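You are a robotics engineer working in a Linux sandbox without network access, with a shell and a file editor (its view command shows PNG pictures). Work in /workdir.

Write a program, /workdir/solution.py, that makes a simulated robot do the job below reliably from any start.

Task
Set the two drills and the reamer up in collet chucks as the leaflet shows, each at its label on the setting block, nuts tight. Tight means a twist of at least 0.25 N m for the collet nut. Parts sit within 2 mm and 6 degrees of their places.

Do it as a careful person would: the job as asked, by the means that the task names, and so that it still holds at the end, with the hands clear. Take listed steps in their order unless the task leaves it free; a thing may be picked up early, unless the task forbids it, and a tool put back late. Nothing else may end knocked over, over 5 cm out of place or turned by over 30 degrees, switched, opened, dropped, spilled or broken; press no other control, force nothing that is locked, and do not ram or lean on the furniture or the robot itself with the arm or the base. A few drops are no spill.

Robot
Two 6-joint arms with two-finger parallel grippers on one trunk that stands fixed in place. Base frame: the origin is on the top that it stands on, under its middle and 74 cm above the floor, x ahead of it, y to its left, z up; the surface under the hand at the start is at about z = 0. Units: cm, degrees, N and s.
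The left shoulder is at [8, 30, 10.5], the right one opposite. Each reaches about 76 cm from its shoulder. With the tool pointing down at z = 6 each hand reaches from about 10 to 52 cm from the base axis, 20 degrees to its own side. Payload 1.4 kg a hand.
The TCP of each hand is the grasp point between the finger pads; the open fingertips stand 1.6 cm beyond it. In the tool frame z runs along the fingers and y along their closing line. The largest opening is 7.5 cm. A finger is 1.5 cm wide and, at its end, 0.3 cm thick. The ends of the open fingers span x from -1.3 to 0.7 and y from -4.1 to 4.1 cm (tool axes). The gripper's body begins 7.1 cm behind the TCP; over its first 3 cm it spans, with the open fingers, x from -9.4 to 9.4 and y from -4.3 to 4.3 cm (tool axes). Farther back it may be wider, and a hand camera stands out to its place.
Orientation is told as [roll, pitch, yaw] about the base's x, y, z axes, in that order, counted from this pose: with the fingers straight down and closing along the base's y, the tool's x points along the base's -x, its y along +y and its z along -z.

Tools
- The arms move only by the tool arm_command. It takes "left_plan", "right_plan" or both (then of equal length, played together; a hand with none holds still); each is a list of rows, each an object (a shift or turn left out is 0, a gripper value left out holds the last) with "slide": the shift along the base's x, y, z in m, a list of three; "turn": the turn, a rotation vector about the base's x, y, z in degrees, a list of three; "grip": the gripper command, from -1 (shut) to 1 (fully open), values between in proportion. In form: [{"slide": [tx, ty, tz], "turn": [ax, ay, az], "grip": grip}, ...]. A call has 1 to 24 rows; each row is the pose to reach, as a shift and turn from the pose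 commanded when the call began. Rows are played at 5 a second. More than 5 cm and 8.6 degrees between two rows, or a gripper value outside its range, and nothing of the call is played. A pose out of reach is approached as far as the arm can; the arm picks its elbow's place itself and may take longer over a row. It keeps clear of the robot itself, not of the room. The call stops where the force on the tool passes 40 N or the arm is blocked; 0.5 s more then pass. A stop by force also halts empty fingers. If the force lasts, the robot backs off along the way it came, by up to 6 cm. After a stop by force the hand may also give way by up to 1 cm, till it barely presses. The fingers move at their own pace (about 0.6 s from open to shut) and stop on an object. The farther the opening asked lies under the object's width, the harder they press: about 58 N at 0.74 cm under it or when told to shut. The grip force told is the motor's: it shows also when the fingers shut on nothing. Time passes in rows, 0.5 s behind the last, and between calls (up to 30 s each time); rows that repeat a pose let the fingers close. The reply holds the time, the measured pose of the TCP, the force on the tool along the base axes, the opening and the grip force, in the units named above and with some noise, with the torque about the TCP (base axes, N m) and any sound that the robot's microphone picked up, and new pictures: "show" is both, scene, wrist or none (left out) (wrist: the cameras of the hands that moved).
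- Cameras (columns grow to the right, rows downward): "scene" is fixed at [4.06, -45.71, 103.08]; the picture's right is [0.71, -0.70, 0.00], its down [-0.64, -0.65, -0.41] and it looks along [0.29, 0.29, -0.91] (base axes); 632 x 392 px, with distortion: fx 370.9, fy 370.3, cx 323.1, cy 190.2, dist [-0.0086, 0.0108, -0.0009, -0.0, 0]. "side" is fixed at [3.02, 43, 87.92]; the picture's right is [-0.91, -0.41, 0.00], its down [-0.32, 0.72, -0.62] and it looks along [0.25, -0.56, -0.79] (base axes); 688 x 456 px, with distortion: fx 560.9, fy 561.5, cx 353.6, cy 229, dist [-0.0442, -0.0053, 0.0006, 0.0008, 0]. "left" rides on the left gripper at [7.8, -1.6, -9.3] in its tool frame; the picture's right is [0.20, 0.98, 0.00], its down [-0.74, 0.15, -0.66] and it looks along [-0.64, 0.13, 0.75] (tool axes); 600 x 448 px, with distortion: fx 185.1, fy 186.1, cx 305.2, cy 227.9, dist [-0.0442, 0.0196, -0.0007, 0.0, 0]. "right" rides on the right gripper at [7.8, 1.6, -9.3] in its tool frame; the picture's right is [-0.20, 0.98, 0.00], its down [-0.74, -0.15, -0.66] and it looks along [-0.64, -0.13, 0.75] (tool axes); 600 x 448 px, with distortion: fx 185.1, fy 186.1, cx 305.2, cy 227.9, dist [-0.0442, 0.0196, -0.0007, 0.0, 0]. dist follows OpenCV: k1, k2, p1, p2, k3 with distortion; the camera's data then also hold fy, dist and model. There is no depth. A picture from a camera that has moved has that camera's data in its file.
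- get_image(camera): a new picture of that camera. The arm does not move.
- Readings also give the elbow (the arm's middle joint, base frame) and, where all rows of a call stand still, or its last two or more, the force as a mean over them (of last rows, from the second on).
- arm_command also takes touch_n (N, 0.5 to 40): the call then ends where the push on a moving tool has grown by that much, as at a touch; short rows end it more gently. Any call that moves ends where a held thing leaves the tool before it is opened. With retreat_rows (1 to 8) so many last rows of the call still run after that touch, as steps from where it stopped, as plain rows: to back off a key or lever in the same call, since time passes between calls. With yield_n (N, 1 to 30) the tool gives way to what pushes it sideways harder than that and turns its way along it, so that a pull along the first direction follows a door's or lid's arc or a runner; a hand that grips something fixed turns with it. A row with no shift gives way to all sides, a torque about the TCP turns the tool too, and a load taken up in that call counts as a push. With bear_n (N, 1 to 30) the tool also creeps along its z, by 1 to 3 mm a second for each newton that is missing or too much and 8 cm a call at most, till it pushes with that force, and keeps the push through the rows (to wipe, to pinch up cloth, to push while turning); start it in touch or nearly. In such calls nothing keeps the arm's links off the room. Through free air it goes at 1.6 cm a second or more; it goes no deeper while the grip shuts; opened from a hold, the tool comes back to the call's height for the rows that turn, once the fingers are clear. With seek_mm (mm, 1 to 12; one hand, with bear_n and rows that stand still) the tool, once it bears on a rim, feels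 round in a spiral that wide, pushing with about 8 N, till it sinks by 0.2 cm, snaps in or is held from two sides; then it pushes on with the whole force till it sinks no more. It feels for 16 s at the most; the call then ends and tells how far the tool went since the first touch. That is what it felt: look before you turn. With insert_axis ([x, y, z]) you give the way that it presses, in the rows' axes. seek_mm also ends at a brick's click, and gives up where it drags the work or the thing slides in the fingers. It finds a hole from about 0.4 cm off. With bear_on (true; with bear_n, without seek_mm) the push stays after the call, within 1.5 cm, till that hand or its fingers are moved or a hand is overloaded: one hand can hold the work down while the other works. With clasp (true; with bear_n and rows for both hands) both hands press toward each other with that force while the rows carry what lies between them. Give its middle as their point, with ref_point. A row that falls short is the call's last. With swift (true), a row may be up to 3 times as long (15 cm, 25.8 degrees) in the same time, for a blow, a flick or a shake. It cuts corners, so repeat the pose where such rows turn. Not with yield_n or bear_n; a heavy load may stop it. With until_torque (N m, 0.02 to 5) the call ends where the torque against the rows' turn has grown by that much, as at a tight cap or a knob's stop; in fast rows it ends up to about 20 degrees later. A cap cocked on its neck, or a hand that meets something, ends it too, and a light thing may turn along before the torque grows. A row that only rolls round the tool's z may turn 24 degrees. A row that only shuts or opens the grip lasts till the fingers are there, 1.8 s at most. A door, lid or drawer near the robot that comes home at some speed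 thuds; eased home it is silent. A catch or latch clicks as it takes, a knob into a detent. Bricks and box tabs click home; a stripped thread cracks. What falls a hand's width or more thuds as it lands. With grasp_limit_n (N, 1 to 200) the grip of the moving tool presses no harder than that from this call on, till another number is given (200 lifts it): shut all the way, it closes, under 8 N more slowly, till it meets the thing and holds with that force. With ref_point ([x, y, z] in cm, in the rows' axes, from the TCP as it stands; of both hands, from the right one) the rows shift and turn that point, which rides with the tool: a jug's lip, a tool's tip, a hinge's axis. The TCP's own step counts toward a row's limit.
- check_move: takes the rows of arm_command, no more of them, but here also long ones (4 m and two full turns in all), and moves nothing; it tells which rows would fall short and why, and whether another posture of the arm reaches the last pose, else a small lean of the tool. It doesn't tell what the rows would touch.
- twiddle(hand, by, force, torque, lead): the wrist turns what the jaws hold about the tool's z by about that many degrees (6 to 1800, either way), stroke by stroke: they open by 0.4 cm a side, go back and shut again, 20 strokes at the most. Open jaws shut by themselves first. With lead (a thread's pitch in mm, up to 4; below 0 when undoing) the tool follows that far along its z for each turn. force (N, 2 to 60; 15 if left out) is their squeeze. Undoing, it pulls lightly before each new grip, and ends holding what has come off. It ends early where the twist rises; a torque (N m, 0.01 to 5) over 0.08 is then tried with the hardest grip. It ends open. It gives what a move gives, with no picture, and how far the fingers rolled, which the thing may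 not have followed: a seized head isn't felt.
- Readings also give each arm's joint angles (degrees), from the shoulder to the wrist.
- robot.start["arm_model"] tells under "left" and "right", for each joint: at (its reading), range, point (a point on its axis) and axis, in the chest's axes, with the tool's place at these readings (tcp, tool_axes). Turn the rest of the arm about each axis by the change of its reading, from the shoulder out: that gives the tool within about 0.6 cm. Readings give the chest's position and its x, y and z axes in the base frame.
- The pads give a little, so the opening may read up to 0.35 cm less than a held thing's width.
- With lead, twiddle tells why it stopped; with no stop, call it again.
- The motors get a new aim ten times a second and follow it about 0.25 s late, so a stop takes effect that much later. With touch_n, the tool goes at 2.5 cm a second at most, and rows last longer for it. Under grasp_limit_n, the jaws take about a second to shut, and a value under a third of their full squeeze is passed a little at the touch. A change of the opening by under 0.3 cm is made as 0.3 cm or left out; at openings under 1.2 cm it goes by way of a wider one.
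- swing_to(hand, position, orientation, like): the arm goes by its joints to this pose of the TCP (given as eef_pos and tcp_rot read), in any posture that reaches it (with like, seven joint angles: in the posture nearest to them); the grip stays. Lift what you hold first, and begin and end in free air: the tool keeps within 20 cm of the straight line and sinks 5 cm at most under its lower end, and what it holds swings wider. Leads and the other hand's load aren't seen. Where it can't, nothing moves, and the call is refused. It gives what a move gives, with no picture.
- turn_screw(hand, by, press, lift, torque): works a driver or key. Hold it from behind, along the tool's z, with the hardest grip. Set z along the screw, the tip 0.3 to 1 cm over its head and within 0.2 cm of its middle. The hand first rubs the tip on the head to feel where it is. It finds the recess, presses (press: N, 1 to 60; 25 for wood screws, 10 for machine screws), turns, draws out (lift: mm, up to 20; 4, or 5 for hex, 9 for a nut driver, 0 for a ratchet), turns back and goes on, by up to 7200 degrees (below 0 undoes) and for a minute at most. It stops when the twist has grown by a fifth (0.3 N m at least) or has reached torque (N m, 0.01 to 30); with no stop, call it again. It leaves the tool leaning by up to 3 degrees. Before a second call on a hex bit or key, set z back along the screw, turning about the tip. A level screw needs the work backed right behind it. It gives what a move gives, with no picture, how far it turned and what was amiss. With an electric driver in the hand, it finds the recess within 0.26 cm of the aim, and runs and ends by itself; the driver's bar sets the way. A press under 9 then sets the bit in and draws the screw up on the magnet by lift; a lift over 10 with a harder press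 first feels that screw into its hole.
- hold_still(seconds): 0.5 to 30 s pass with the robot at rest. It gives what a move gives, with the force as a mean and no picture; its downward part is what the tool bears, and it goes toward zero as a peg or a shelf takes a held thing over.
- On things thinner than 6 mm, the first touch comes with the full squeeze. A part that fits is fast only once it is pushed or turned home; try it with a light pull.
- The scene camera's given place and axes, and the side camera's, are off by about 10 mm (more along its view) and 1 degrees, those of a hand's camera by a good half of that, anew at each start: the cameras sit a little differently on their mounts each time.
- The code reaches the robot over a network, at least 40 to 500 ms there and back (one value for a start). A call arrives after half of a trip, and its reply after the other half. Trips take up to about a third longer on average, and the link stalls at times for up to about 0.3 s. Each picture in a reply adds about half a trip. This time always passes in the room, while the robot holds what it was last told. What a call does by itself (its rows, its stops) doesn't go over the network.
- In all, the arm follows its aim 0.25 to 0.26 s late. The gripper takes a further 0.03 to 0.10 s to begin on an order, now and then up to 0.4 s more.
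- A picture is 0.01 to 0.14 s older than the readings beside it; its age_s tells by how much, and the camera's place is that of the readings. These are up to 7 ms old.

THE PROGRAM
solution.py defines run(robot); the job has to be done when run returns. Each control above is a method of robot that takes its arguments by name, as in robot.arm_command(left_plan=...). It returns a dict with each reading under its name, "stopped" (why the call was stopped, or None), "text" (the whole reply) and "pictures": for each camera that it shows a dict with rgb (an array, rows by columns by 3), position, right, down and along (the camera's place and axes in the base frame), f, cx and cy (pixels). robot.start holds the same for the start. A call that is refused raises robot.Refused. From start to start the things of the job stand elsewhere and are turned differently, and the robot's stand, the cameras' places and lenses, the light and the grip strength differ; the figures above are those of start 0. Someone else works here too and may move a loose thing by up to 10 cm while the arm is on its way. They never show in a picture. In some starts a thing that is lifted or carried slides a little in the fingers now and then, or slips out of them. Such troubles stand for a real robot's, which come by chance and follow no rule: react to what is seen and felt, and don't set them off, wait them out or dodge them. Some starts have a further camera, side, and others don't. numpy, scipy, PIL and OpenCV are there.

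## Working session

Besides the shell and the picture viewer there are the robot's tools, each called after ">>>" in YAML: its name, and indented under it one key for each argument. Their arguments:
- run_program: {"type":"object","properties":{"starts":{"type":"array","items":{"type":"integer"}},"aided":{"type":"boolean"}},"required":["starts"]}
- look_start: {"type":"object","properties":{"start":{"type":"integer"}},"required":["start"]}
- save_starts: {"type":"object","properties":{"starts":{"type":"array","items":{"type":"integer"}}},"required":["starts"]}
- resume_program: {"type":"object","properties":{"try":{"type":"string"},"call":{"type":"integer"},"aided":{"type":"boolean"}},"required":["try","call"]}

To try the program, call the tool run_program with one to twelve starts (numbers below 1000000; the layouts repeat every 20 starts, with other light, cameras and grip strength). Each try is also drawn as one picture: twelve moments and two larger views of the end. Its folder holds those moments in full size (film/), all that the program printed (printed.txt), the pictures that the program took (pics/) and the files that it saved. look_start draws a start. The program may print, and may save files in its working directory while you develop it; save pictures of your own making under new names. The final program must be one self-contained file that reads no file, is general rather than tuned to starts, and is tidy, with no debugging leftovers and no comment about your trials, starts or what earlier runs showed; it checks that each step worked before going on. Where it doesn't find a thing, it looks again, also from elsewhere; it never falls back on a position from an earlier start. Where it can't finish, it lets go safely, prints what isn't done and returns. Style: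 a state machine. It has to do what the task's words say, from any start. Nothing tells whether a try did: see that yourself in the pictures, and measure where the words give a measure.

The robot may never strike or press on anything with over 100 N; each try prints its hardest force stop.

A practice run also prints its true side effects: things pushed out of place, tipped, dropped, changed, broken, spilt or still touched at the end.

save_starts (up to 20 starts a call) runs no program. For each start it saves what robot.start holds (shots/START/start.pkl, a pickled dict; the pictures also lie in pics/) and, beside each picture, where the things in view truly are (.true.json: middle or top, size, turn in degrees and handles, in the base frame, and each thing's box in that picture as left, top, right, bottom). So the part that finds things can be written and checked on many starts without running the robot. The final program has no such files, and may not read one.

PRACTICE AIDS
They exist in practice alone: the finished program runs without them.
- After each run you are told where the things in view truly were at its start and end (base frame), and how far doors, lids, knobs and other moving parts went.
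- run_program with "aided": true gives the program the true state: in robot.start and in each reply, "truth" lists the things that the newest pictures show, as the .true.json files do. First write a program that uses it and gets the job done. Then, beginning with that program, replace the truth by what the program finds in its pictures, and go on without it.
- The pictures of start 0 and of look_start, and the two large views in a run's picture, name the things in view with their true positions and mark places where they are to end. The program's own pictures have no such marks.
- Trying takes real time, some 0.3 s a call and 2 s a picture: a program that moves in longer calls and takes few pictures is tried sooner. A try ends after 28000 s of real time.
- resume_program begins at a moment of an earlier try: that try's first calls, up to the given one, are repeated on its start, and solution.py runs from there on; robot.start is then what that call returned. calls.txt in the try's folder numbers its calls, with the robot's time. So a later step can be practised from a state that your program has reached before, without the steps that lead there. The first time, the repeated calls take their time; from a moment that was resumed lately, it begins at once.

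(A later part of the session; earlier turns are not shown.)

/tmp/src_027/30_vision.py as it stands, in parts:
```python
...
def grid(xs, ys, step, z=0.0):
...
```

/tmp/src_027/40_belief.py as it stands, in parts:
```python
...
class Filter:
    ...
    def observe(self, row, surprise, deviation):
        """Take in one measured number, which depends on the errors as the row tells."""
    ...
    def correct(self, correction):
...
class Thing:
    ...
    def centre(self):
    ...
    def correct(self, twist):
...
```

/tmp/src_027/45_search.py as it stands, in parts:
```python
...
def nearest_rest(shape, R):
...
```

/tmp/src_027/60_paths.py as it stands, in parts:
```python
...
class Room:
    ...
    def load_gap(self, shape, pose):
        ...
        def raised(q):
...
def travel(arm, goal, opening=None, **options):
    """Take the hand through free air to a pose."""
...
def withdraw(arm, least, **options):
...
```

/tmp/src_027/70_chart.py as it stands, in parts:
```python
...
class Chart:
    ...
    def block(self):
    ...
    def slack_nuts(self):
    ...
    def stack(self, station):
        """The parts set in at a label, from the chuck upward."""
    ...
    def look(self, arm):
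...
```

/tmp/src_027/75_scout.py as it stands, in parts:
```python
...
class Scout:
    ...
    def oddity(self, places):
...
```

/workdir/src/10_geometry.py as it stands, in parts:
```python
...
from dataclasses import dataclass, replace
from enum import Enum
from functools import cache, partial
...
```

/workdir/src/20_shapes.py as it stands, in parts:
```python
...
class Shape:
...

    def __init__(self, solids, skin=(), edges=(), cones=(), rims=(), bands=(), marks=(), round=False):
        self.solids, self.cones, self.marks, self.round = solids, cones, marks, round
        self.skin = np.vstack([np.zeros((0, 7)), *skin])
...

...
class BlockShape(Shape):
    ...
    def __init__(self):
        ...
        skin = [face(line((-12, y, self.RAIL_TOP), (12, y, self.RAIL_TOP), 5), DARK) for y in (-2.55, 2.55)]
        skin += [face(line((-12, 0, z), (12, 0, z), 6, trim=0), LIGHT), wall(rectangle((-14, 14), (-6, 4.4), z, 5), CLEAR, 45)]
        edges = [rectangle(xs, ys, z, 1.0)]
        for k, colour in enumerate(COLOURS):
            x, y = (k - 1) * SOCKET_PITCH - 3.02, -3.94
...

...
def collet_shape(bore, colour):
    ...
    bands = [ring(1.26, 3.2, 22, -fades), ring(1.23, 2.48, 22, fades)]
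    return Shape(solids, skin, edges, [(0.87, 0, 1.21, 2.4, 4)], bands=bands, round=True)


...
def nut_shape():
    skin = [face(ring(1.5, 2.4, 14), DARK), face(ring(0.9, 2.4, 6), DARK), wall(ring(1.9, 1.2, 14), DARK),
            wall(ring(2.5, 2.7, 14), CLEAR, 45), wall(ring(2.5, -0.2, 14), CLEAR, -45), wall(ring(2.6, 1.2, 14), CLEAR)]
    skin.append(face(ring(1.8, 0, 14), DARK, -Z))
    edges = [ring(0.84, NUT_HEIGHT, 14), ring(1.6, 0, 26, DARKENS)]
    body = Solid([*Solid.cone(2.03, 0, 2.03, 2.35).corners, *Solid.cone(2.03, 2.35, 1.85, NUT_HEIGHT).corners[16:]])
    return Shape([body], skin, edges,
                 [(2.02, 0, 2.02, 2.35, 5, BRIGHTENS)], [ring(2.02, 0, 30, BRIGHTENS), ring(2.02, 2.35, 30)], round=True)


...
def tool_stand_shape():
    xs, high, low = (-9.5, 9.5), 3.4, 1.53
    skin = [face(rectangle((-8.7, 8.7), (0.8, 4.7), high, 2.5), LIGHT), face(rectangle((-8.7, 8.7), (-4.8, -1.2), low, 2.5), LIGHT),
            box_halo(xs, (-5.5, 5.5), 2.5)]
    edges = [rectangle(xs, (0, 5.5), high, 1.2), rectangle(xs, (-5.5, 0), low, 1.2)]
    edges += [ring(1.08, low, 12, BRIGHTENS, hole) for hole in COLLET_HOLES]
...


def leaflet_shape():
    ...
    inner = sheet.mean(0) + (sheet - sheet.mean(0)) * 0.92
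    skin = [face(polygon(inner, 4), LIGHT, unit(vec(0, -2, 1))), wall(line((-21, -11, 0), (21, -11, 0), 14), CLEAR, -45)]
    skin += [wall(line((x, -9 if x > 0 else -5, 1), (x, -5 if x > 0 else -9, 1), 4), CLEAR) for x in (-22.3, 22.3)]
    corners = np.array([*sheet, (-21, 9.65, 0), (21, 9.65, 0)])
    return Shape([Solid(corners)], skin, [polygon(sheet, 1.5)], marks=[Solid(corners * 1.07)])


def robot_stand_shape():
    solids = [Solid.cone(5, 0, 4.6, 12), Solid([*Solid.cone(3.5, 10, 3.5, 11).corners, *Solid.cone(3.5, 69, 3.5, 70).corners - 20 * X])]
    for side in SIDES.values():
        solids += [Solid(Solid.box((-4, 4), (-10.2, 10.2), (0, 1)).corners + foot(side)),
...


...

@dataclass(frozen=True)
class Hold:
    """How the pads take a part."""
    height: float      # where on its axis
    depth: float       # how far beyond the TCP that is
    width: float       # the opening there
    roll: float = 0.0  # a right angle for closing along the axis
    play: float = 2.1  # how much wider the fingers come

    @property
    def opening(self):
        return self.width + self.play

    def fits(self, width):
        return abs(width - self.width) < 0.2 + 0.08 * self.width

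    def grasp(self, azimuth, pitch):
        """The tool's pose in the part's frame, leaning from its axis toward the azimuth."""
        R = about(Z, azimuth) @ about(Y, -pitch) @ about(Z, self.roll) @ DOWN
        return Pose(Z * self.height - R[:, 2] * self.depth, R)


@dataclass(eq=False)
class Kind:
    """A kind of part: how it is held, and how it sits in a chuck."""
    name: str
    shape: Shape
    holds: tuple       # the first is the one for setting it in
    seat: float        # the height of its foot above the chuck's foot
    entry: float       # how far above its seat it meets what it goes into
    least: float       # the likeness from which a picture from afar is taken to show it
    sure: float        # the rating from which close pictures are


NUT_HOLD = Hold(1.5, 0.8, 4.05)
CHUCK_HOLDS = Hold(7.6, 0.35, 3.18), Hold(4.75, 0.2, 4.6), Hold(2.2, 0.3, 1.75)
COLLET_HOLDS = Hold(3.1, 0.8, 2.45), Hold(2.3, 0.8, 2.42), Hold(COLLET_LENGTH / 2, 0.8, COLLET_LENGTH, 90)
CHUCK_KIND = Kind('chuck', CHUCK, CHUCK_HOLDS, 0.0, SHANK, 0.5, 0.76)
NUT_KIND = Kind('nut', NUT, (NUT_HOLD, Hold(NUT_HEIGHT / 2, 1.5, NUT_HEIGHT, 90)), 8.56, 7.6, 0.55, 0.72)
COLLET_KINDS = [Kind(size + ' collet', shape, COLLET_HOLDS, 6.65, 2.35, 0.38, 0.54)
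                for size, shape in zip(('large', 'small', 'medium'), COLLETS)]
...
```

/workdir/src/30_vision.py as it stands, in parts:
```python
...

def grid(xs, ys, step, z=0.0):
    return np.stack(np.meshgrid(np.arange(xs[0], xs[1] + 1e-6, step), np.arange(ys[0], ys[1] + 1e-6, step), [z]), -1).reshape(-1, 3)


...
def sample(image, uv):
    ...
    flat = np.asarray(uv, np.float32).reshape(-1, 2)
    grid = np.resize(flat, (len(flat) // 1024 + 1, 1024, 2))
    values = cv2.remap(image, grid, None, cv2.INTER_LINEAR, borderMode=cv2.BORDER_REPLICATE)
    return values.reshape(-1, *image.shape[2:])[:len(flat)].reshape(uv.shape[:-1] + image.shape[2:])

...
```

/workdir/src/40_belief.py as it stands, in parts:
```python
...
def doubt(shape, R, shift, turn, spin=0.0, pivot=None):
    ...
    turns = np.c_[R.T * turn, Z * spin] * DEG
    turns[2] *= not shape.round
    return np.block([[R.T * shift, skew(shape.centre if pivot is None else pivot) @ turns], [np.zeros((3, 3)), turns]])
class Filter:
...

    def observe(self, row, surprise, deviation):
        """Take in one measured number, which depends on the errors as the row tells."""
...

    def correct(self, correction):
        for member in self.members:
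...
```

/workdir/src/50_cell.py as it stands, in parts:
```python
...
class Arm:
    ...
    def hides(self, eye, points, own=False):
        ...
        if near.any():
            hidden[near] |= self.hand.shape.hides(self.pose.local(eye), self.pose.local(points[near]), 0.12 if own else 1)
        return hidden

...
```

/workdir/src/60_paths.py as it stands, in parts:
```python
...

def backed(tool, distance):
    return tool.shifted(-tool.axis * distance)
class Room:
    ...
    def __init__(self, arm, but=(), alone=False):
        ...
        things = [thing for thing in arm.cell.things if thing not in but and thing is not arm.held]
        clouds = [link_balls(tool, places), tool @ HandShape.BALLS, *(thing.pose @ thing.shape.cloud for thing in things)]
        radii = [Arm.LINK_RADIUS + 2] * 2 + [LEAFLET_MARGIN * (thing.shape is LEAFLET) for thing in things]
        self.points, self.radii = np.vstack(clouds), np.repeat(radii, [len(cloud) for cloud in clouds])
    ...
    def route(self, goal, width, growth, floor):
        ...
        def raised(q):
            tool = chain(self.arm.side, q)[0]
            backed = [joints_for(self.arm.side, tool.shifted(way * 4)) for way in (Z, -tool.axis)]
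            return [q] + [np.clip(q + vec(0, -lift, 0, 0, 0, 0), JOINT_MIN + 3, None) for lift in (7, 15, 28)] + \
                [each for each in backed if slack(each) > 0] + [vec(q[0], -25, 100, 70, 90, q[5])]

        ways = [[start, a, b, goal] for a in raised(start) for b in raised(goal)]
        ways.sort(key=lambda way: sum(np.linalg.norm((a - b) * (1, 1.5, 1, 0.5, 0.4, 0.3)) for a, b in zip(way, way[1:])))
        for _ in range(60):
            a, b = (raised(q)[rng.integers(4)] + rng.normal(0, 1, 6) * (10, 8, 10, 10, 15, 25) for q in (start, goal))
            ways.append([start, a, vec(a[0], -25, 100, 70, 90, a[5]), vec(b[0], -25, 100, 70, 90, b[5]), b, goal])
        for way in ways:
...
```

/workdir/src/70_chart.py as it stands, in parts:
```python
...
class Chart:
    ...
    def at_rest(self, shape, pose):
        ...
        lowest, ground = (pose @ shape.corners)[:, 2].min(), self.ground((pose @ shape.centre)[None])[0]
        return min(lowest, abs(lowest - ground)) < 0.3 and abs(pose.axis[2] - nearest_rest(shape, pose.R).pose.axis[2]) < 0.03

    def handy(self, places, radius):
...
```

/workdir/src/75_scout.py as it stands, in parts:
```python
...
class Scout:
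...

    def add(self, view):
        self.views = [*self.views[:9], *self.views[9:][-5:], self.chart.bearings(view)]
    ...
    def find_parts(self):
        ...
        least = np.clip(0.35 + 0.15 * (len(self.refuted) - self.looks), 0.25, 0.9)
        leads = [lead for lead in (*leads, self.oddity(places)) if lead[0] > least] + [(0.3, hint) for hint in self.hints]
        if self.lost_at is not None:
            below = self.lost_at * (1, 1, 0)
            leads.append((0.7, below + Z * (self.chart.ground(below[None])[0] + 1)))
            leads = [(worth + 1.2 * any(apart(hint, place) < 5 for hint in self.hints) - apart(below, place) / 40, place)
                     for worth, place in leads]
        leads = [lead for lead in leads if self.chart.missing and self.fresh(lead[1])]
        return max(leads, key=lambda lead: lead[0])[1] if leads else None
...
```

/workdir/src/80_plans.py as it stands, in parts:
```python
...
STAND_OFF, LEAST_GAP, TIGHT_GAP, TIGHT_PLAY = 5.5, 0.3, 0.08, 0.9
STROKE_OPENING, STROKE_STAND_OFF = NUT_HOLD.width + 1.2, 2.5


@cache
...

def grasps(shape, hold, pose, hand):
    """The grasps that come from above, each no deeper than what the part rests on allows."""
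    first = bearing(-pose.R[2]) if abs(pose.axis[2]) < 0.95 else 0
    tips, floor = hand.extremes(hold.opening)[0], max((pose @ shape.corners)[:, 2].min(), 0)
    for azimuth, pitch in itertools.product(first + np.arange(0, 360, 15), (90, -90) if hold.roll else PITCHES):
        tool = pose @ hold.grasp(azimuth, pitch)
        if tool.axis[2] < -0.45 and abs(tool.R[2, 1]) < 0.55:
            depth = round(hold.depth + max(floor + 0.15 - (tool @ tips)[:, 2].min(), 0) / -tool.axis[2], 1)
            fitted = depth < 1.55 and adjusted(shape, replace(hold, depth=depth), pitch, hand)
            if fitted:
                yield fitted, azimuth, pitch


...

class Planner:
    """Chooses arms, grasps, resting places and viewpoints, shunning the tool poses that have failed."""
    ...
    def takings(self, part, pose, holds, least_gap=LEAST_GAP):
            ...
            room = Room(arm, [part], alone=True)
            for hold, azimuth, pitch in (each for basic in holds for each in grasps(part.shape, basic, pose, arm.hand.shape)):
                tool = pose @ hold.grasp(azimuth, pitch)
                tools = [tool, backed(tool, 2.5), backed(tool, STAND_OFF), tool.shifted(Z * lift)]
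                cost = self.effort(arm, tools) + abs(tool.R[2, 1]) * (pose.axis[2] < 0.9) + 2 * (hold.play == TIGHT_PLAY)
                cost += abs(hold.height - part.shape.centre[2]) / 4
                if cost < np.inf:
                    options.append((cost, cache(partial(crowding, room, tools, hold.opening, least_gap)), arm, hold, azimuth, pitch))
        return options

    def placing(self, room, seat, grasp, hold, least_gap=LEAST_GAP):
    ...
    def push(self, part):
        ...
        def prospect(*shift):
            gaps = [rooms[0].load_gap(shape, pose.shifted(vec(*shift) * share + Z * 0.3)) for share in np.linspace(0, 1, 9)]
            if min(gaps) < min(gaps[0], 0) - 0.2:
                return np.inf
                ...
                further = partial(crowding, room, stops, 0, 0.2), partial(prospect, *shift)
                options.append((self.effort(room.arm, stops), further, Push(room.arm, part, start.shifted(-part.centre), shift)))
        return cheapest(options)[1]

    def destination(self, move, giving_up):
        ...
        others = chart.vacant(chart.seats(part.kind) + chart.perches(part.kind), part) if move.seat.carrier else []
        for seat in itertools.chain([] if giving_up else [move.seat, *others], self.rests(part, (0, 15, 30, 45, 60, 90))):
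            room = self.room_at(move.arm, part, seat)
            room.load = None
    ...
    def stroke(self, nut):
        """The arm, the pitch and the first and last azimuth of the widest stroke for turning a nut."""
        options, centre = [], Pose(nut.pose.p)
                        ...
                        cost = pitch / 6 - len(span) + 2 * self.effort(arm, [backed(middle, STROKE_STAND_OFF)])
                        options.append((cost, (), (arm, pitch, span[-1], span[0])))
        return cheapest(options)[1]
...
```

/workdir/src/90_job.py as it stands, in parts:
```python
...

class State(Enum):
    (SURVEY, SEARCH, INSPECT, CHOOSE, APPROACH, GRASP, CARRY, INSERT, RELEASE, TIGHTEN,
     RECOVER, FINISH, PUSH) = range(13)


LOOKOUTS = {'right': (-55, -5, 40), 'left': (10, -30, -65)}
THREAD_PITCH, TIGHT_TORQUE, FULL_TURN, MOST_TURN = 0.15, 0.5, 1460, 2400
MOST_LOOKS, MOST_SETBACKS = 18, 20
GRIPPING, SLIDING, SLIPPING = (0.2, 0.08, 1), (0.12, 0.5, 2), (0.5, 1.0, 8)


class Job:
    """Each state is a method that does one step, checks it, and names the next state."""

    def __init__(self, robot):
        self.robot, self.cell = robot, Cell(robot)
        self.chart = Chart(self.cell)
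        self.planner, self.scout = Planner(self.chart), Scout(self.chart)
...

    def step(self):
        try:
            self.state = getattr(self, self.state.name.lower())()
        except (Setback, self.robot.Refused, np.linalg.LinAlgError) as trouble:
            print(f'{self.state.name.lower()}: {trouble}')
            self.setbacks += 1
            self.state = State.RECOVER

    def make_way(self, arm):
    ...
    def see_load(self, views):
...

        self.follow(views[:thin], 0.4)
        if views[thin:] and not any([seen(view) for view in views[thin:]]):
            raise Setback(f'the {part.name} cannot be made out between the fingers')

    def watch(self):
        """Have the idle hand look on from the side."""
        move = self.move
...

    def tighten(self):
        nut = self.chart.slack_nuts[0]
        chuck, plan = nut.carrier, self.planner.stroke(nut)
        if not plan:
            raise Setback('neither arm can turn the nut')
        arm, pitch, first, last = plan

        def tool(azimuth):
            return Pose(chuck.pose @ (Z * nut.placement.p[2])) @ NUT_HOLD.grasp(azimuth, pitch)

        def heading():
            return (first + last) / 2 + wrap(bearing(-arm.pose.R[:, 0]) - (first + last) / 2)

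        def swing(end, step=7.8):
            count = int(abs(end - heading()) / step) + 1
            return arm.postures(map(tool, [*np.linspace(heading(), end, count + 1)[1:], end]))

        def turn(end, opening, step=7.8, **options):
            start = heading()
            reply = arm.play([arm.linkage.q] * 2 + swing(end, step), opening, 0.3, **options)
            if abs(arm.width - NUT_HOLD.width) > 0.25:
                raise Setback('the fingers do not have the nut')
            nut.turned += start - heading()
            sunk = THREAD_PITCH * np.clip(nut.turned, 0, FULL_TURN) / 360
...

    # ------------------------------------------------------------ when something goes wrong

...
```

```bash
cd /workdir; cat dev/sub.py; cat dev/rec.py dev/job.py; awk 'length>120 {print FILENAME":"FNR": "length}' src/*.py; python3 -c "import pyflakes" 2>&1; python3 -c "import pycodestyle" 2>&1; python3 --version
```

```text
def sub(p,*pairs):
    p='/workdir/src/'+p if not p.startswith('/') else p
    s=open(p).read()
    for a,b in pairs:
        assert a in s,(p,a)
        s=s.replace(a,b)
    open(p,'w').write(s)
def between(p,a,b,new):
    p='/workdir/src/'+p if not p.startswith('/') else p
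    s=open(p).read(); i=s.index(a); j=s.index(b,i+1) if b else len(s)
    open(p,'w').write(s[:i]+new+s[j:])
import pickle, traceback, os, glob, time
LOG=[]; BASE=[0]
_out=open('notes.txt','w')
np.set_printoptions(precision=2, suppress=True, linewidth=250)
def callno(): return len(LOG)-1+BASE[0]
def note(*a):
    print('[%d]'%callno(),*[round(float(x),2) if isinstance(x,(float,np.floating)) else x for x in a],file=_out,flush=True)
def _strip(o):
    o=dict(o)
    if o.get('pictures'): o['pictures']={c:{k:v for k,v in p.items() if k!='rgb'} for c,p in o['pictures'].items()}
    return o
class Rec:
    def __init__(self, robot):
        self._r = robot; LOG.append(('start', {}, _strip(robot.start))); self.start = robot.start; self.Refused = robot.Refused
    def __getattr__(self, name):
        f = getattr(self._r, name)
        def call(**kw):
            try: out = f(**kw)
            except self.Refused as e:
                LOG.append((name,kw,{'refused':str(e)})); note('REFUSED',e); raise
            LOG.append((name, kw, _strip(out)))
            if out.get('stopped'): note('   stopped:',out['stopped'][:90])
            if 'heard' in out.get('text',''): note('   ',[l for l in out['text'].split('\n') if 'heard' in l])
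            return out
        return call
def _consts():
    c={}
    for n,v in list(globals().items()):
        if n.isupper() and isinstance(v,(Shape,Kind)): c[n]=v
        if n.isupper() and isinstance(v,list) and v and isinstance(v[0],(Shape,Kind)): c.update({n+str(i):x for i,x in enumerate(v)})
    for n,v in list(c.items()):
        for i,h in enumerate(getattr(v,'holds',())): c[n+'.hold%d'%i]=h
    c.update({n:v for n,v in globals().items() if isinstance(v,type) and v.__module__==Pose.__module__})
    c.update({'State.'+s.name:s for s in State})
    return c
def checkpoint(obj):
    ids={id(v):n for n,v in _consts().items()}
    class P(pickle.Pickler):
        def persistent_id(s,o):
            if isinstance(o,Rec): return 'robot'
            return ids.get(id(o))
    os.makedirs('ck',exist_ok=True)
    with open('ck/%d.pkl'%callno(),'wb') as f: P(f).dump(obj)
_vinit=View.__init__; _LOGS={}; _SRC=[None]
def _vnew(s,camera,picture,posture):
    _vinit(s,camera,picture,posture); s._at=(None,callno(),camera.name,View.BENCH/(View.BENCH if camera.bench is None else camera.bench))
def _vload(s,name):
    if name not in('image','blurs') or '_at' not in vars(s): raise AttributeError(name)
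    run,call,cam,scale=s._at
    if run not in _LOGS:
        import sys; sys.path.insert(0,'/workdir/dev'); import mos; _LOGS[run]=mos.load(run)
    s.image=(_LOGS[run][call][2]['pictures'][cam]['rgb']*scale).astype(np.float32); s.blurs={0:s.image}
    return vars(s)[name]
def _vset(s,state):
    vars(s).update(state); s._at=(s._at[0] or _SRC[0],*s._at[1:])
View.__init__=_vnew; View.__getattr__=_vload; View.__setstate__=_vset
View.__getstate__=lambda s:{k:v for k,v in vars(s).items() if k not in('image','blurs')}
def restore(r,run,call):
    _SRC[0]=run
    c=_consts(); c['robot']=r; c['view']=None; BASE[0]=call
    class U(pickle.Unpickler):
        def persistent_load(s,n): return c[n]
    job=U(open(glob.glob('/workdir/runs/%s/ck/%d.pkl'%(run,call))[0],'rb')).load()
    for p in job.chart.parts: vars(p).setdefault('right_way',vars(p).get('flutes',0.0))
    if not hasattr(job.chart,'overviews'): job.chart.overviews=[]
    vars(job.scout).setdefault('change',None)
    return job
def save_log():
    pickle.dump([('skip',{},{})]*BASE[0]+LOG, open('log.pkl', 'wb'))
def last(): return [o for n,k,o in LOG[-4:] if 'time' in o and 'right_width' in o][-1]
def st(arm,tag=''):
    o=last(); note(tag,'p',arm.pose.p,'w',arm.width,'F',arm.force,'T',arm.torque)
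def truth(name,near):
    T=next((o['truth'] for n,k,o in LOG[::-1] if o.get('truth')),[])
    ts=[t for t in T if t['name']==name]
    if ts:
        t=min(ts,key=lambda t:norm(near-t['centre'])); return 'true-est %s yaw %s tilt %s'%(np.array(t['centre'])-near,t['yaw'],t['tilt'])
    return ''
def desc(part):
    return '%s %s yaw %.1f tilt %.1f %s'%(part.name,part.centre,bearing(part.pose.R[:,0]),angle(part.pose.axis,Z),truth('collet '+part.name if part.name in('chuck','nut') else part.name,part.centre))
def run(robot):
    r = Rec(robot)
    try: main(r)
    except Exception: traceback.print_exc(); traceback.print_exc(file=_out)
    finally: save_log(); _out.close()
RESUME=None; LIMIT=None
def _wrap(cls,name,after):
    f=getattr(cls,name)
    def g(self,*a,**k):
        out=f(self,*a,**k); after(self,out,*a,**k); return out
    setattr(cls,name,g)
def _fit(f): return 'sup %.2f len %d off %.1f'%(f.support,f.length,norm(f.offset)) if f else 'NOFIT'
_wrap(Cell,'track',lambda s,o,view,thing,*a,**k: note('  track',view.camera.name[0],desc(thing),_fit(o)))
def _load(s,o,*a,**k): note('  load',np.round(s.move.seat.misfit(s.move.part),2),o if o is not None else '','F',s.move.arm.force,'w',s.move.arm.width)
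for _n in ('line_up','depth'): _wrap(Job,_n,_load)
_wrap(Job,'seek',lambda s,o,mm: note('!seek',mm,o))
_wrap(Job,'back_out',lambda s,o: note('!back',desc(s.move.part)))
_wrap(Job,'watch',lambda s,o: note('  watch',s.watcher and s.watcher.camera.pose.p-s.move.seat.place))
_wrap(Job,'tighten',lambda s,o: note('  turned',[(round(p.turned),p.tight) for p in s.chart.parts[9:]]))
_wrap(Scout,'compare',lambda s,o,v: note('  hints',s.hints))
_wrap(Scout,'accept',lambda s,o,part,*a: note('  accept',desc(part),part.right_way))
_wrap(Chart,'resemblance',lambda s,o,view,part: note('  resemblance',part.name,o))
_wrap(Scout,'examine',lambda s,o,place,views: note('  examine',place,len(views),o[0],*((o[1].name,o[2]@o[1].shape.centre,'tilt %.0f'%angle(o[2].axis,Z)) if o[1] else ())))
_wrap(Job,'peer_at',lambda s,o,point,d,views: note('  peer',point,'from',views and views[-1].eye))
_wrap(Planner,'destination',lambda s,o,m,g: o and o.seat is not m.seat and note('!other seat',o.seat.station,bool(o.seat.carrier)))
def _moved(s,o,*a,**k):
    if k.get('touch_n') or k.get('until_torque') and o['stopped'] or k.get('bear_n'): st(s,'  play')
_wrap(Arm,'play',_moved)
_wrap(Arm,'grip',lambda s,o,*a,**k: st(s,'  grip'))
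_print=print
def print(*a,**k):
    if 'file' not in k: note('!!',*a)
    _print(*a,**k)
def main(r):
    if r.start['time']>1:
        job=restore(r,*RESUME); job.robot=job.cell.robot=r; job.cell.take(r.start)
    else: job=Job(r)
    while job.state:
        checkpoint(job); s=job.state; t=time.process_time()
        note('==',s.name,'t=%.0f'%last()['time'],'cpu=%.0f'%t)
        job.step()
        if s.name in('SURVEY','SEARCH') and job.state is not State.SEARCH:
            for th in job.cell.things[1:]: note('   ',desc(th))
        if s is State.CHOOSE and job.state is State.APPROACH:
            m=job.move; note('   plan',m.arm.name,desc(m.part),'->',m.seat.station,'pitch %.0f'%np.degrees(np.arctan2(-m.grasp.R[2,0],-m.grasp.R[2,2])),'tilt %.0f'%angle(m.taking().axis,-Z))
        save_log()
        if LIMIT and LIMIT(job): break
    import resource; note('END t=%.0f cpu=%.0f rss=%d'%(last()['time'],time.process_time(),resource.getrusage(0).ru_maxrss/1000))
DROP=0; SEED=0; _J=[None]; _rng=[None]; _dropped=[]
_play=Arm.play
def _dropping(s,postures,opening=None,*a,**k):
    job=_J[0]
    if DROP and s.held and job.state is State.CARRY and len(postures)>4 and _dropped.count(s.held)<1 and _rng[0].random()<DROP:
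        n=int(_rng[0].integers(1,len(postures))); held,s.held=s.held,None; _dropped.append(held)
        _play(s,postures[:n]); note('!drop',held.name,held.centre,n,len(postures))
        _play(s,postures[n:]+postures[-1:]*2,s.width+1.5,1.0); s.held=held
        return _play(s,postures[-1:]*3,0,*a,**k)
    return _play(s,postures,opening,*a,**k)
Arm.play=_dropping
_step=Job.step
def _stepping(s):
    if _J[0] is None: _rng[0]=np.random.default_rng(SEED+int(abs(last()['right_contact_force'][0]*1000+last()['left_eef_pos'][0]*100)))
    _J[0]=s; _step(s)
Job.step=_stepping
src/20_shapes.py:115: 127
src/20_shapes.py:194: 121
src/20_shapes.py:218: 132
src/20_shapes.py:228: 121
src/20_shapes.py:235: 136
src/30_vision.py:4: 132
src/50_cell.py:62: 122
src/60_paths.py:27: 122
src/60_paths.py:97: 122
src/70_chart.py:123: 126
src/75_scout.py:172: 122
src/75_scout.py:176: 121
src/80_plans.py:135: 126
src/80_plans.py:138: 121
src/80_plans.py:141: 133
src/80_plans.py:251: 124
src/80_plans.py:267: 129
src/80_plans.py:274: 122
Traceback (most recent call last):
  File "<string>", line 1, in <module>
    import pyflakes
ModuleNotFoundError: No module named 'pyflakes'
Traceback (most recent call last):
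  File "<string>", line 1, in <module>
    import pycodestyle
ModuleNotFoundError: No module named 'pycodestyle'
Python 3.13.15
```

```bash
cd /workdir; cat src/*.py > /tmp/all.py; python3 - <<'E'
import ast,re,collections
s=open('/tmp/all.py').read()
t=ast.parse(s)
names=collections.Counter(re.findall(r'[A-Za-z_]\w*',s))
defs=set()
for n in ast.walk(t):
    if isinstance(n,(ast.FunctionDef,ast.ClassDef)): defs.add(n.name)
    if isinstance(n,ast.Name) and isinstance(n.ctx,ast.Store): defs.add(n.id)
    if isinstance(n,ast.Attribute) and isinstance(n.ctx,ast.Store): defs.add(n.attr)
    if isinstance(n,ast.arg): defs.add(n.arg)
    if isinstance(n,ast.alias): defs.add(n.asname or n.name)
print([d for d in sorted(defs) if names[d]<2])
E
```

```text
['__matmul__', '__slots__', 'approach', 'carry', 'choose', 'finish', 'inspect', 'observe', 'recover', 'release', 'survey', 'tighten']
```

```bash
cd /workdir; rm -rf /tmp/src_028; cp -r src /tmp/src_028; cat > /tmp/t.py <<'E'
import sys; sys.path.insert(0,'/workdir/dev')
from sub import *
s=open('/workdir/src/10_geometry.py').read()
open('/workdir/src/10_geometry.py','w').write('''"""Sets two drills and a reamer up in collet chucks, each at its label on the setting block.

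The order is the leaflet's: chucks, collets, tools, nuts. Models of the things are laid over the
pictures, and one Kalman filter keeps their poses together with the errors of the arms and cameras.
The state machine that does the job is the class Job, at the end of the file.
"""
'''+s)
sub('20_shapes.py',
("""        skin += [face(line((-12, 0, z), (12, 0, z), 6, trim=0), LIGHT), wall(rectangle((-14, 14), (-6, 4.4), z, 5), CLEAR, 45)]
""","""        skin += [face(line((-12, 0, z), (12, 0, z), 6, trim=0), LIGHT),
                 wall(rectangle((-14, 14), (-6, 4.4), z, 5), CLEAR, 45)]
"""),
("""            wall(ring(2.5, 2.7, 14), CLEAR, 45), wall(ring(2.5, -0.2, 14), CLEAR, -45), wall(ring(2.6, 1.2, 14), CLEAR)]
    skin.append(face(ring(1.8, 0, 14), DARK, -Z))
""","""            wall(ring(2.5, 2.7, 14), CLEAR, 45), wall(ring(2.5, -0.2, 14), CLEAR, -45),
            wall(ring(2.6, 1.2, 14), CLEAR), face(ring(1.8, 0, 14), DARK, -Z)]
"""),
("""    return Shape([body], skin, edges,
                 [(2.02, 0, 2.02, 2.35, 5, BRIGHTENS)], [ring(2.02, 0, 30, BRIGHTENS), ring(2.02, 2.35, 30)], round=True)
""","""    rims = [ring(2.02, 0, 30, BRIGHTENS), ring(2.02, 2.35, 30)]
    return Shape([body], skin, edges, [(2.02, 0, 2.02, 2.35, 5, BRIGHTENS)], rims, round=True)
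"""),
("""    skin = [face(rectangle((-8.7, 8.7), (0.8, 4.7), high, 2.5), LIGHT), face(rectangle((-8.7, 8.7), (-4.8, -1.2), low, 2.5), LIGHT),
            box_halo(xs, (-5.5, 5.5), 2.5)]
""","""    skin = [face(rectangle((-8.7, 8.7), (0.8, 4.7), high, 2.5), LIGHT),
            face(rectangle((-8.7, 8.7), (-4.8, -1.2), low, 2.5), LIGHT), box_halo(xs, (-5.5, 5.5), 2.5)]
"""),
("""    skin = [face(polygon(inner, 4), LIGHT, unit(vec(0, -2, 1))), wall(line((-21, -11, 0), (21, -11, 0), 14), CLEAR, -45)]
""","""    skin = [face(polygon(inner, 4), LIGHT, unit(vec(0, -2, 1))),
            wall(line((-21, -11, 0), (21, -11, 0), 14), CLEAR, -45)]
"""),
("""    solids = [Solid.cone(5, 0, 4.6, 12), Solid([*Solid.cone(3.5, 10, 3.5, 11).corners, *Solid.cone(3.5, 69, 3.5, 70).corners - 20 * X])]
""","""    mast = Solid([*Solid.cone(3.5, 10, 3.5, 11).corners, *Solid.cone(3.5, 69, 3.5, 70).corners - 20 * X])
    solids = [Solid.cone(5, 0, 4.6, 12), mast]
"""),
("round=True","lathed=True"),("round=False","lathed=False"),
("self.solids, self.cones, self.marks, self.round = solids, cones, marks, round","self.solids, self.cones, self.marks, self.lathed = solids, cones, marks, lathed"),
)
sub('40_belief.py',("not shape.round","not shape.lathed"))
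between('40_belief.py',"    def observe(","    def correct(self, correction)","")
sub('30_vision.py',
("""    return np.stack(np.meshgrid(np.arange(xs[0], xs[1] + 1e-6, step), np.arange(ys[0], ys[1] + 1e-6, step), [z]), -1).reshape(-1, 3)
""","""    ticks = (np.arange(low, high + 1e-6, step) for low, high in (xs, ys))
    return np.stack(np.meshgrid(*ticks, [0.0]), -1).reshape(-1, 3)
"""),("def grid(xs, ys, step, z=0.0):","def grid(xs, ys, step):"),
("""    grid = np.resize(flat, (len(flat) // 1024 + 1, 1024, 2))
    values = cv2.remap(image, grid,""","""    rows = np.resize(flat, (len(flat) // 1024 + 1, 1024, 2))
    values = cv2.remap(image, rows,"""))
sub('50_cell.py',
("""            hidden[near] |= self.hand.shape.hides(self.pose.local(eye), self.pose.local(points[near]), 0.12 if own else 1)
""","""            grow = 0.12 if own else 1
            hidden[near] |= self.hand.shape.hides(self.pose.local(eye), self.pose.local(points[near]), grow)
"""))
sub('60_paths.py',
("""        clouds = [link_balls(tool, places), tool @ HandShape.BALLS, *(thing.pose @ thing.shape.cloud for thing in things)]
""","""        clouds = [link_balls(tool, places), tool @ HandShape.BALLS]
        clouds += [thing.pose @ thing.shape.cloud for thing in things]
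"""),
("""            backed = [joints_for(self.arm.side, tool.shifted(way * 4)) for way in (Z, -tool.axis)]
            return [q] + [np.clip(q + vec(0, -lift, 0, 0, 0, 0), JOINT_MIN + 3, None) for lift in (7, 15, 28)] + \\
                [each for each in backed if slack(each) > 0] + [vec(q[0], -25, 100, 70, 90, q[5])]

        ways = [[start, a, b, goal] for a in raised(start) for b in raised(goal)]
        ways.sort(key=lambda way: sum(np.linalg.norm((a - b) * (1, 1.5, 1, 0.5, 0.4, 0.3)) for a, b in zip(way, way[1:])))
""","""            swung = [np.clip(q + vec(0, -lift, 0, 0, 0, 0), JOINT_MIN + 3, None) for lift in (7, 15, 28)]
            drawn = [joints_for(self.arm.side, tool.shifted(way * 4)) for way in (Z, -tool.axis)]
            return [q, *swung, *(each for each in drawn if slack(each) > 0), aloft(q)]

        ways = [[start, a, b, goal] for a in raised(start) for b in raised(goal)]
        ways.sort(key=lambda way: sum(norm((a - b) * (1, 1.5, 1, 0.5, 0.4, 0.3)) for a, b in zip(way, way[1:])))
"""),
("[start, a, vec(a[0], -25, 100, 70, 90, a[5]), vec(b[0], -25, 100, 70, 90, b[5]), b, goal]","[start, a, aloft(a), aloft(b), b, goal]"),
("""def backed(tool, distance):""","""def aloft(q):
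    \"\"\"A posture with the same swing and roll and the hand high up.\"\"\"
    return vec(q[0], -25, 100, 70, 90, q[5])


def backed(tool, distance):"""))
sub('70_chart.py',
("""        return min(lowest, abs(lowest - ground)) < 0.3 and abs(pose.axis[2] - nearest_rest(shape, pose.R).pose.axis[2]) < 0.03
""","""        level = abs(pose.axis[2] - nearest_rest(shape, pose.R).pose.axis[2]) < 0.03
        return level and min(lowest, abs(lowest - ground)) < 0.3
"""))
sub('75_scout.py',
("""        leads = [lead for lead in (*leads, self.oddity(places)) if lead[0] > least] + [(0.3, hint) for hint in self.hints]
""","""        leads = [lead for lead in (*leads, self.oddity(places)) if lead[0] > least]
        leads += [(0.3, hint) for hint in self.hints]
"""),
("""            leads = [(worth + 1.2 * any(apart(hint, place) < 5 for hint in self.hints) - apart(below, place) / 40, place)
                     for worth, place in leads]
""","""            leads = [(worth + 1.2 * self.hinted(place) - apart(below, place) / 40, place) for worth, place in leads]
"""),
("""    def add(self, view):""","""    def hinted(self, place):
        return any(apart(hint, place) < 5 for hint in self.hints)

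    def add(self, view):"""))
sub('80_plans.py',
("""            for hold, azimuth, pitch in (each for basic in holds for each in grasps(part.shape, basic, pose, arm.hand.shape)):
""","""            for hold, azimuth, pitch in grasps(part.shape, holds, pose, arm.hand.shape):
"""),
("""                cost = self.effort(arm, tools) + abs(tool.R[2, 1]) * (pose.axis[2] < 0.9) + 2 * (hold.play == TIGHT_PLAY)
                cost += abs(hold.height - part.shape.centre[2]) / 4
                if cost < np.inf:
                    options.append((cost, cache(partial(crowding, room, tools, hold.opening, least_gap)), arm, hold, azimuth, pitch))
""","""                cost = self.effort(arm, tools) + abs(tool.R[2, 1]) * (pose.axis[2] < 0.9)
                cost += 2 * (hold.play == TIGHT_PLAY) + abs(hold.height - part.shape.centre[2]) / 4
                if cost < np.inf:
                    crowded = cache(partial(crowding, room, tools, hold.opening, least_gap))
                    options.append((cost, crowded, arm, hold, azimuth, pitch))
"""),
("""def grasps(shape, hold, pose, hand):""","""def grasps(shape, holds, pose, hand):"""),
("""    tips, floor = hand.extremes(hold.opening)[0], max((pose @ shape.corners)[:, 2].min(), 0)
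    for azimuth, pitch in itertools.product(first + np.arange(0, 360, 15), (90, -90) if hold.roll else PITCHES):
        tool = pose @ hold.grasp(azimuth, pitch)
        if tool.axis[2] < -0.45 and abs(tool.R[2, 1]) < 0.55:
            depth = round(hold.depth + max(floor + 0.15 - (tool @ tips)[:, 2].min(), 0) / -tool.axis[2], 1)
            fitted = depth < 1.55 and adjusted(shape, replace(hold, depth=depth), pitch, hand)
            if fitted:
                yield fitted, azimuth, pitch
""","""    floor = max((pose @ shape.corners)[:, 2].min(), 0)
    for hold in holds:
        tips = hand.extremes(hold.opening)[0]
        for azimuth, pitch in itertools.product(first + np.arange(0, 360, 15), (90, -90) if hold.roll else PITCHES):
            tool = pose @ hold.grasp(azimuth, pitch)
            if tool.axis[2] < -0.45 and abs(tool.R[2, 1]) < 0.55:
                depth = round(hold.depth + max(floor + 0.15 - (tool @ tips)[:, 2].min(), 0) / -tool.axis[2], 1)
                fitted = depth < 1.55 and adjusted(shape, replace(hold, depth=depth), pitch, hand)
                if fitted:
                    yield fitted, azimuth, pitch
"""),
("""            gaps = [rooms[0].load_gap(shape, pose.shifted(vec(*shift) * share + Z * 0.3)) for share in np.linspace(0, 1, 9)]
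""","""            gaps = [rooms[0].load_gap(shape, pose.shifted(step + Z * 0.3)) for step in np.linspace(0 * Z, shift, 9)]
"""),
("""                options.append((self.effort(room.arm, stops), further, Push(room.arm, part, start.shifted(-part.centre), shift)))
""","""                push = Push(room.arm, part, start.shifted(-part.centre), shift)
                options.append((self.effort(room.arm, stops), further, push))
"""),
("""        for seat in itertools.chain([] if giving_up else [move.seat, *others], self.rests(part, (0, 15, 30, 45, 60, 90))):
""","""        seats = [] if giving_up else [move.seat, *others]
        for seat in itertools.chain(seats, self.rests(part, (0, 15, 30, 45, 60, 90))):
"""),
('''"""The arm, the pitch and the first and last azimuth of the widest stroke for turning a nut."""''','''"""The widest stroke for turning a nut, or None."""'''),
("options.append((cost, (), (arm, pitch, span[-1], span[0])))","options.append((cost, (), Stroke(arm, nut, pitch, span[-1], span[0])))"),
("""STROKE_OPENING, STROKE_STAND_OFF = NUT_HOLD.width + 1.2, 2.5
""","""STROKE_OPENING, STROKE_STAND_OFF = NUT_HOLD.width + 1.2, 2.5
THREAD_PITCH, TIGHT_TORQUE, FULL_TURN, MOST_TURN = 0.15, 0.5, 1460, 2400
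"""),
("""class Planner:""",'''@dataclass
class Stroke:
    """One arm screws a nut on by turning it, time and again, from the first azimuth to the last."""
    arm: Arm
    nut: Part
    pitch: float
    first: float
    last: float

    @property
    def middle(self):
        return (self.first + self.last) / 2

    @property
    def azimuth(self):
        return self.middle + wrap(bearing(-self.arm.pose.R[:, 0]) - self.middle)

    def tool(self, azimuth):
        return Pose(self.nut.carrier.pose @ (Z * self.nut.placement.p[2])) @ NUT_HOLD.grasp(azimuth, self.pitch)

    def swing(self, end, step=7.8):
        count = int(abs(end - self.azimuth) / step) + 1
        return self.arm.postures(map(self.tool, [*np.linspace(self.azimuth, end, count + 1)[1:], end]))

    def reach(self, end):
        self.arm.play([self.arm.linkage.q] + self.swing(end), STROKE_OPENING, 0.3)

    def turn(self, end, opening, step=7.8, **options):
        """Grip the nut and turn it; whether the twist stopped that."""
        arm, nut, start = self.arm, self.nut, self.azimuth
        reply = arm.play([arm.linkage.q] * 2 + self.swing(end, step), opening, 0.3, **options)
        if abs(arm.width - NUT_HOLD.width) > 0.25:
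            raise Setback('the fingers do not have the nut')
        nut.turned += start - self.azimuth
        sunk = THREAD_PITCH * np.clip(nut.turned, 0, FULL_TURN) / 360
        nut.placement = Pose(Z * (NUT_KIND.seat - sunk), nut.placement.R)
        return reply['stopped']

    def screw_on(self):
        """Turn with a light grip until the nut resists, then bit by bit with the hardest until it is tight."""
        nut = self.nut
        while not nut.tight and nut.turned < MOST_TURN:
            self.reach(self.first)
            squeeze, step = (0.35, 7.8) if nut.turned < FULL_TURN - 250 else (0.6, 4)
            stopped = self.turn(self.last, NUT_HOLD.width - squeeze, step, until_torque=0.3)
            while stopped and not nut.tight and self.azimuth > self.last - 3:
                self.turn(self.azimuth - 3, 0)
                nut.tight = self.arm.torque[2] > TIGHT_TORQUE

    def screw_off(self):
        self.nut.tight = False
        for _ in range(int((self.nut.turned + 90) / (self.first - self.last)) + 1):
            self.reach(self.last)
            self.turn(self.first, 0, until_torque=1.2)


class Planner:'''))
between('90_job.py',"class State(Enum):","LOOKOUTS =",'''class State(Enum):
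    SURVEY = auto()      # look over the bench
    SEARCH = auto()      # find things in the pictures, or take one more
    INSPECT = auto()     # look closely where a part seems to be
    CHOOSE = auto()      # pick the next step of the leaflet
    PUSH = auto()        # shift a part that cannot be taken where it lies
    APPROACH = auto()    # go to a part and see that it is still there
    GRASP = auto()       # take it and lift it
    CARRY = auto()       # bring it over its seat
    INSERT = auto()      # line it up and lower it
    RELEASE = auto()     # let it go and see that it sits
    TIGHTEN = auto()     # screw a nut on
    RECOVER = auto()     # get clear after a setback
    FINISH = auto()      # tell what is not done and clear the hands


''')
sub('10_geometry.py',("from enum import Enum","from enum import Enum, auto"))
sub('90_job.py',("THREAD_PITCH, TIGHT_TORQUE, FULL_TURN, MOST_TURN = 0.15, 0.5, 1460, 2400\n",""),
("""        except (Setback, self.robot.Refused, np.linalg.LinAlgError) as trouble:
            print(f'{self.state.name.lower()}: {trouble}')
            self.setbacks += 1
            self.state = State.RECOVER
""","""        except Exception as trouble:
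            print(f'{self.state.name.lower()}: {trouble}')
            self.setbacks += 1
            self.state = None if self.state is State.FINISH else State.RECOVER
"""),
("""    def step(self):
""",'''    def step(self):
        """Whatever goes wrong in a step leads to recovering, so that the job never ends with a part in the air."""
'''),
("""        self.follow(views[:thin], 0.4)
        if views[thin:] and not any([seen(view) for view in views[thin:]]):
            raise""","""        self.follow(views[:thin], 0.4)
        found = not views[thin:]
        for view in views[thin:]:
            found = (self.follow([view], 0.5) if found and part.shape in COLLETS else seen(view)) or found
        if not found:
            raise"""))
between('90_job.py',"    def tighten(self):","    # ------------------------------------------------------------ when something",'''    def tighten(self):
        nut = self.chart.slack_nuts[0]
        stroke = self.planner.stroke(nut)
        if not stroke:
            raise Setback('neither arm can turn the nut')
        arm, ready = stroke.arm, backed(stroke.tool(stroke.middle), STROKE_STAND_OFF)
        self.make_way(arm)
        self.planner.shunned.append(ready)
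        travel(arm, ready, STROKE_OPENING + 0.6, show='wrist')
        self.cell.measure(self.chart.look(arm), nut.carrier, 0.4)
        arm.glide(stroke.tool(stroke.middle), 1.0, opening=STROKE_OPENING)
        stroke.screw_on()
        if nut.turned < FULL_TURN / 2:
            stroke.screw_off()
            stroke.screw_on()
        arm.grip(STROKE_OPENING + 0.6)
        withdraw(arm, 3.5, show='wrist')
        if not nut.tight:
            nut.station, nut.turned = None, 0.0
            raise Setback('the nut does not take the thread')
        return State.CHOOSE

''')
E
python3 /tmp/t.py; grep -n "grid(.*,.*,.*,.*,.*,.*)" src/*.py | head; awk 'length>120 {print FILENAME":"FNR": "length}' src/*.py; dev/build.sh final; grep -n "grasps(\|\.round\b" dev/*.py | head
```

```text
src/30_vision.py:73:        rays = self.rays(grid((1.5, self.size[0]), (1.5, self.size[1]), 4)[:, :2]) @ pose.R.T
src/45_search.py:125:    along, aside = np.meshgrid(np.linspace(0, TOOL_LENGTH, 106), np.linspace(-0.75, 0.75, 7))
src/45_search.py:165:        shifts, best = grid((-1, 1), (-1, 1), 1) * scale, (-2, pose)
src/75_scout.py:186:        ground = self.chart.ground(grid((-12, 12), (-12, 12), 0.25) + place).reshape(97, 97)
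dev/ba.py:24:    e=ConvexHull(np.array(V,float)).equations; return np.unique(e.round(5),axis=0)
dev/ba.py:149:            cv2.circle(im,tuple(np.round(((a-[x0,y0]+.5)*k-.5)*8).astype(int)),8,(0,255,0) if c>.1 and np.linalg.norm(a-b)<.7 else (0,0,255),-1,cv2.LINE_AA,3)
dev/bf.py:19:        if len(res)==2 and res[0][1]>60: _print(RUN,callno(),arm.name[0],'W' if _J[0].watcher is arm else ' ',_J[0].state.name,' | '.join('sup %.2f len %d off %.1f d %.2f a %.1f'%r for r in res),'q',np.round(arm.linkage.q),'***'*int(res[1][0]>res[0][0]+0.08),flush=True)
dev/c1.py:11:    print(n,[(c,table_colour(p)[0].round().astype(int).tolist()) for c,p in st['pictures'].items()])
dev/c1.py:13:print([table_colour(o['pictures']['right'])[0].round().astype(int).tolist() for n,k,o in L[:26]])
dev/c1.py:14:print([o['pictures']['right']['rgb'][430:440,290:330].mean((0,1)).round().astype(int).tolist() for n,k,o in L[:26]])
dev/d6.py:11:        if fr>.3: print(n,c['name'],c['c'],'free %.1f'%fr,np.round([apart(h,c['c']) for h in sc.hints],1),len(ch.fixed))
dev/e12.py:56:            job.line_up(nudge); arm.glide(m.placing(seat.entry-0.1).shifted(nudge),0.3,touch_n=4); t0=last()['time']; note('before',np.round(m.misfit(),2),nudge)
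dev/e12.py:59:            job.see_load(hidden=True); note('SEEK',m.part.name,off,bear,mm,'dt',last()['time']-t0,np.round(m.misfit(),2),desc(m.part),'|',o['text'].split('\n')[-1][:300],'|',o['text'].split('\n')[-2][:100])
dev/f1.py:17:    print(run,'block',[('%.2f'%x[0][0],x[0][1].p[:2].round(1).tolist()) for x,v in c if x],'%.1fs'%(time.time()-t0))
```

```bash
cd /workdir; python3 - <<'E'
import pickle,glob,numpy as np
for run in sorted(glob.glob('runs/02[3467]_*')):
    try: L=pickle.load(open(run+'/log.pkl','rb'))
    except Exception as e: continue
    out=[];cur=None
    for i,(n,k,o) in enumerate(L):
        if n!='arm_command' or 'refused' in o: continue
        arm='left' if 'left_plan' in k else 'right'
        if k.get('until_torque') and o['stopped']:
            cur=[round(o[arm+'_wrist_torque'][2],2)]; out.append(cur)
        elif cur is not None and k[arm+'_plan'][-1].get('grip')==-1: cur.append(round(o[arm+'_wrist_torque'][2],2))
        else: cur=None
    print(run[5:],out)
E
```

```text
023_start101 [[0.02, 0.21, 0.38, 0.42, 0.48, 0.52], [-0.02, 0.19, 0.33, 0.38, 0.42, 0.4, 0.33, 0.45, 0.55], [0.02, 0.29, 0.34, 0.46, 0.41, 0.56]]
023_start104 [[0.0, 0.31, 0.48, 0.49, 0.5, 0.48, 0.32, 0.3, 0.5, 0.59], [-0.02, 0.2, 0.28, 0.36, 0.37, 0.49, 0.57], [0.02, 0.32, 0.37, 0.39, 0.41, 0.42, 0.33, 0.22, 0.41, 0.5, 0.61]]
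023_start106 [[-0.1, 0.06, 0.33, 0.37, 0.48, 0.51], [0.03, 0.22, 0.3, 0.35, 0.35, 0.42, 0.51], [0.0, 0.27, 0.38, 0.45, 0.47, 0.52]]
023_start111 [[-0.02, 0.23, 0.31, 0.16, 0.31, 0.37, 0.44, 0.47, 0.58], [0.0, 0.25, 0.33, 0.41, 0.4, 0.54], [0.01, 0.29, 0.36, 0.4, 0.43, 0.51]]
023_start112 [[-0.03, 0.2, 0.29, 0.24, 0.14, 0.24, 0.36, 0.55], [-0.03, 0.26, 0.32, 0.36, 0.38, 0.46, 0.49, 0.36, 0.35, 0.15, 0.45, 0.72], [0.04, 0.25, 0.35, 0.46, 0.51]]
023_start123 [[-0.04, 0.27, 0.33, 0.41, 0.44, 0.53], [0.05, 0.27, 0.39, 0.42, 0.5, 0.55], [-0.02, 0.27, 0.37, 0.4, 0.42, 0.31, 0.44, 0.5, 0.54]]
024_start102 [[-0.04, 0.39, 0.33, 0.34, 0.43, 0.54], [0.04, 0.27, 0.35, 0.42, 0.43, 0.52], [-0.03, 0.17, 0.37, 0.36, 0.44, 0.42, 0.44, 0.32, 0.3, 0.23, 0.56]]
024_start108 [[-0.04, 0.06, 0.35, 0.42, 0.56], [0.03, 0.29, 0.33, 0.33, 0.46, 0.49, 0.53], [0.0, 0.17, 0.3, 0.15, 0.26, 0.36, 0.46, 0.44, 0.49, 0.56]]
024_start114 [[0.01, 0.24, 0.4, 0.36, 0.46, 0.52], [-0.05, 0.2, 0.3, 0.31, 0.4, 0.45, 0.44, 0.46, 0.43, 0.4, 0.56], [0.06, 0.21, 0.34, 0.4, 0.27, 0.28, 0.48, 0.52]]
024_start116 [[-0.02, 0.25, 0.3, 0.4, 0.42, 0.51], [-0.02, 0.18, 0.23, 0.37, 0.44, 0.47, 0.54], [-0.03, 0.32, 0.34, 0.41, 0.4, 0.35, 0.34, 0.49, 0.58]]
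024_start118 [[-0.01, 0.29, 0.28, 0.34, 0.44, 0.49, 0.56], [0.04, 0.17, 0.36, 0.34, 0.39, 0.47, 0.52], [-0.02, 0.21, 0.25, 0.33, 0.36, 0.51]]
024_start119 [[0.03, 0.28, 0.33, 0.25, 0.41, 0.44, 0.51], [0.07, 0.32, 0.57], [0.01, 0.25, 0.33, 0.43, 0.38, 0.38, 0.23, 0.44, 0.54]]
026_start160 [[0.02, 0.29, 0.31, 0.44, 0.43, 0.5, 0.55], [0.03, 0.22, 0.38, 0.39, 0.39, 0.49, 0.61], [-0.01, 0.26, 0.28, 0.32, 0.42, 0.47, 0.52]]
026_start165 [[0.02, 0.26, 0.4, 0.48, 0.44, 0.47, 0.54], [0.02, 0.33, 0.43, 0.46, 0.56], [-0.08, 0.28, 0.25, 0.36, 0.26, 0.22, 0.39, 0.39, 0.53]]
026_start167 [[-0.03, 0.36, 0.37, 0.47, 0.47, 0.51], [-0.02, 0.22, 0.3, 0.44, 0.44, 0.48, 0.63], [-0.07, 0.21, 0.39, 0.38, 0.46, 0.53]]
026_start173 [[-0.03, 0.23, 0.46, 0.46, 0.42, 0.4, 0.33, 0.17, 0.43, 0.5, 0.56], [-0.01, 0.18, 0.31, 0.36, 0.43, 0.5, 0.55], [-0.05, 0.13, 0.4, 0.42, 0.41, 0.52]]
026_start175 []
026_start177 [[0.0, 0.19, 0.32, 0.34, 0.35, 0.37, 0.45, 0.5, 0.55], [-0.02, 0.24, 0.43, 0.44, 0.48, 0.53], [0.0, 0.23, 0.37, 0.46, 0.43, 0.48, 0.55]]
027_start175 []
027_start180 [[0.02, 0.23, 0.29, 0.37, 0.43, 0.5, 0.54], [0.01, 0.24, 0.4, 0.41, 0.47, 0.51], [0.05, 0.26, 0.33, 0.4, 0.44, 0.52]]
027_start183 [[-0.02, 0.23, 0.41, 0.33, 0.37, 0.28, 0.26, 0.35, 0.45, 0.55], [-0.01, 0.25, 0.31, 0.32, 0.42, 0.46, 0.53], [-0.03, 0.23, 0.32, 0.43, 0.44, 0.53]]
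027_start185 [[0.01, 0.15, 0.27, 0.34, 0.35, 0.43, 0.56], [0.06, 0.19, 0.32, 0.38, 0.46, 0.47, 0.53], [-0.01, 0.27, 0.4, 0.39, 0.44, 0.64]]
027_start193 [[-0.04, 0.27, 0.36, 0.47, 0.44, 0.52], [0.0, 0.24, 0.32, 0.35, 0.39, 0.45, 0.6], [0.0, 0.3, 0.36, 0.4, 0.63]]
027_start195 [[0.0, 0.3, 0.5, 0.47, 0.66], [-0.02, 0.21, 0.29, 0.39, 0.43, 0.52], [0.0, 0.29, 0.36, 0.42, 0.48, 0.55]]
```

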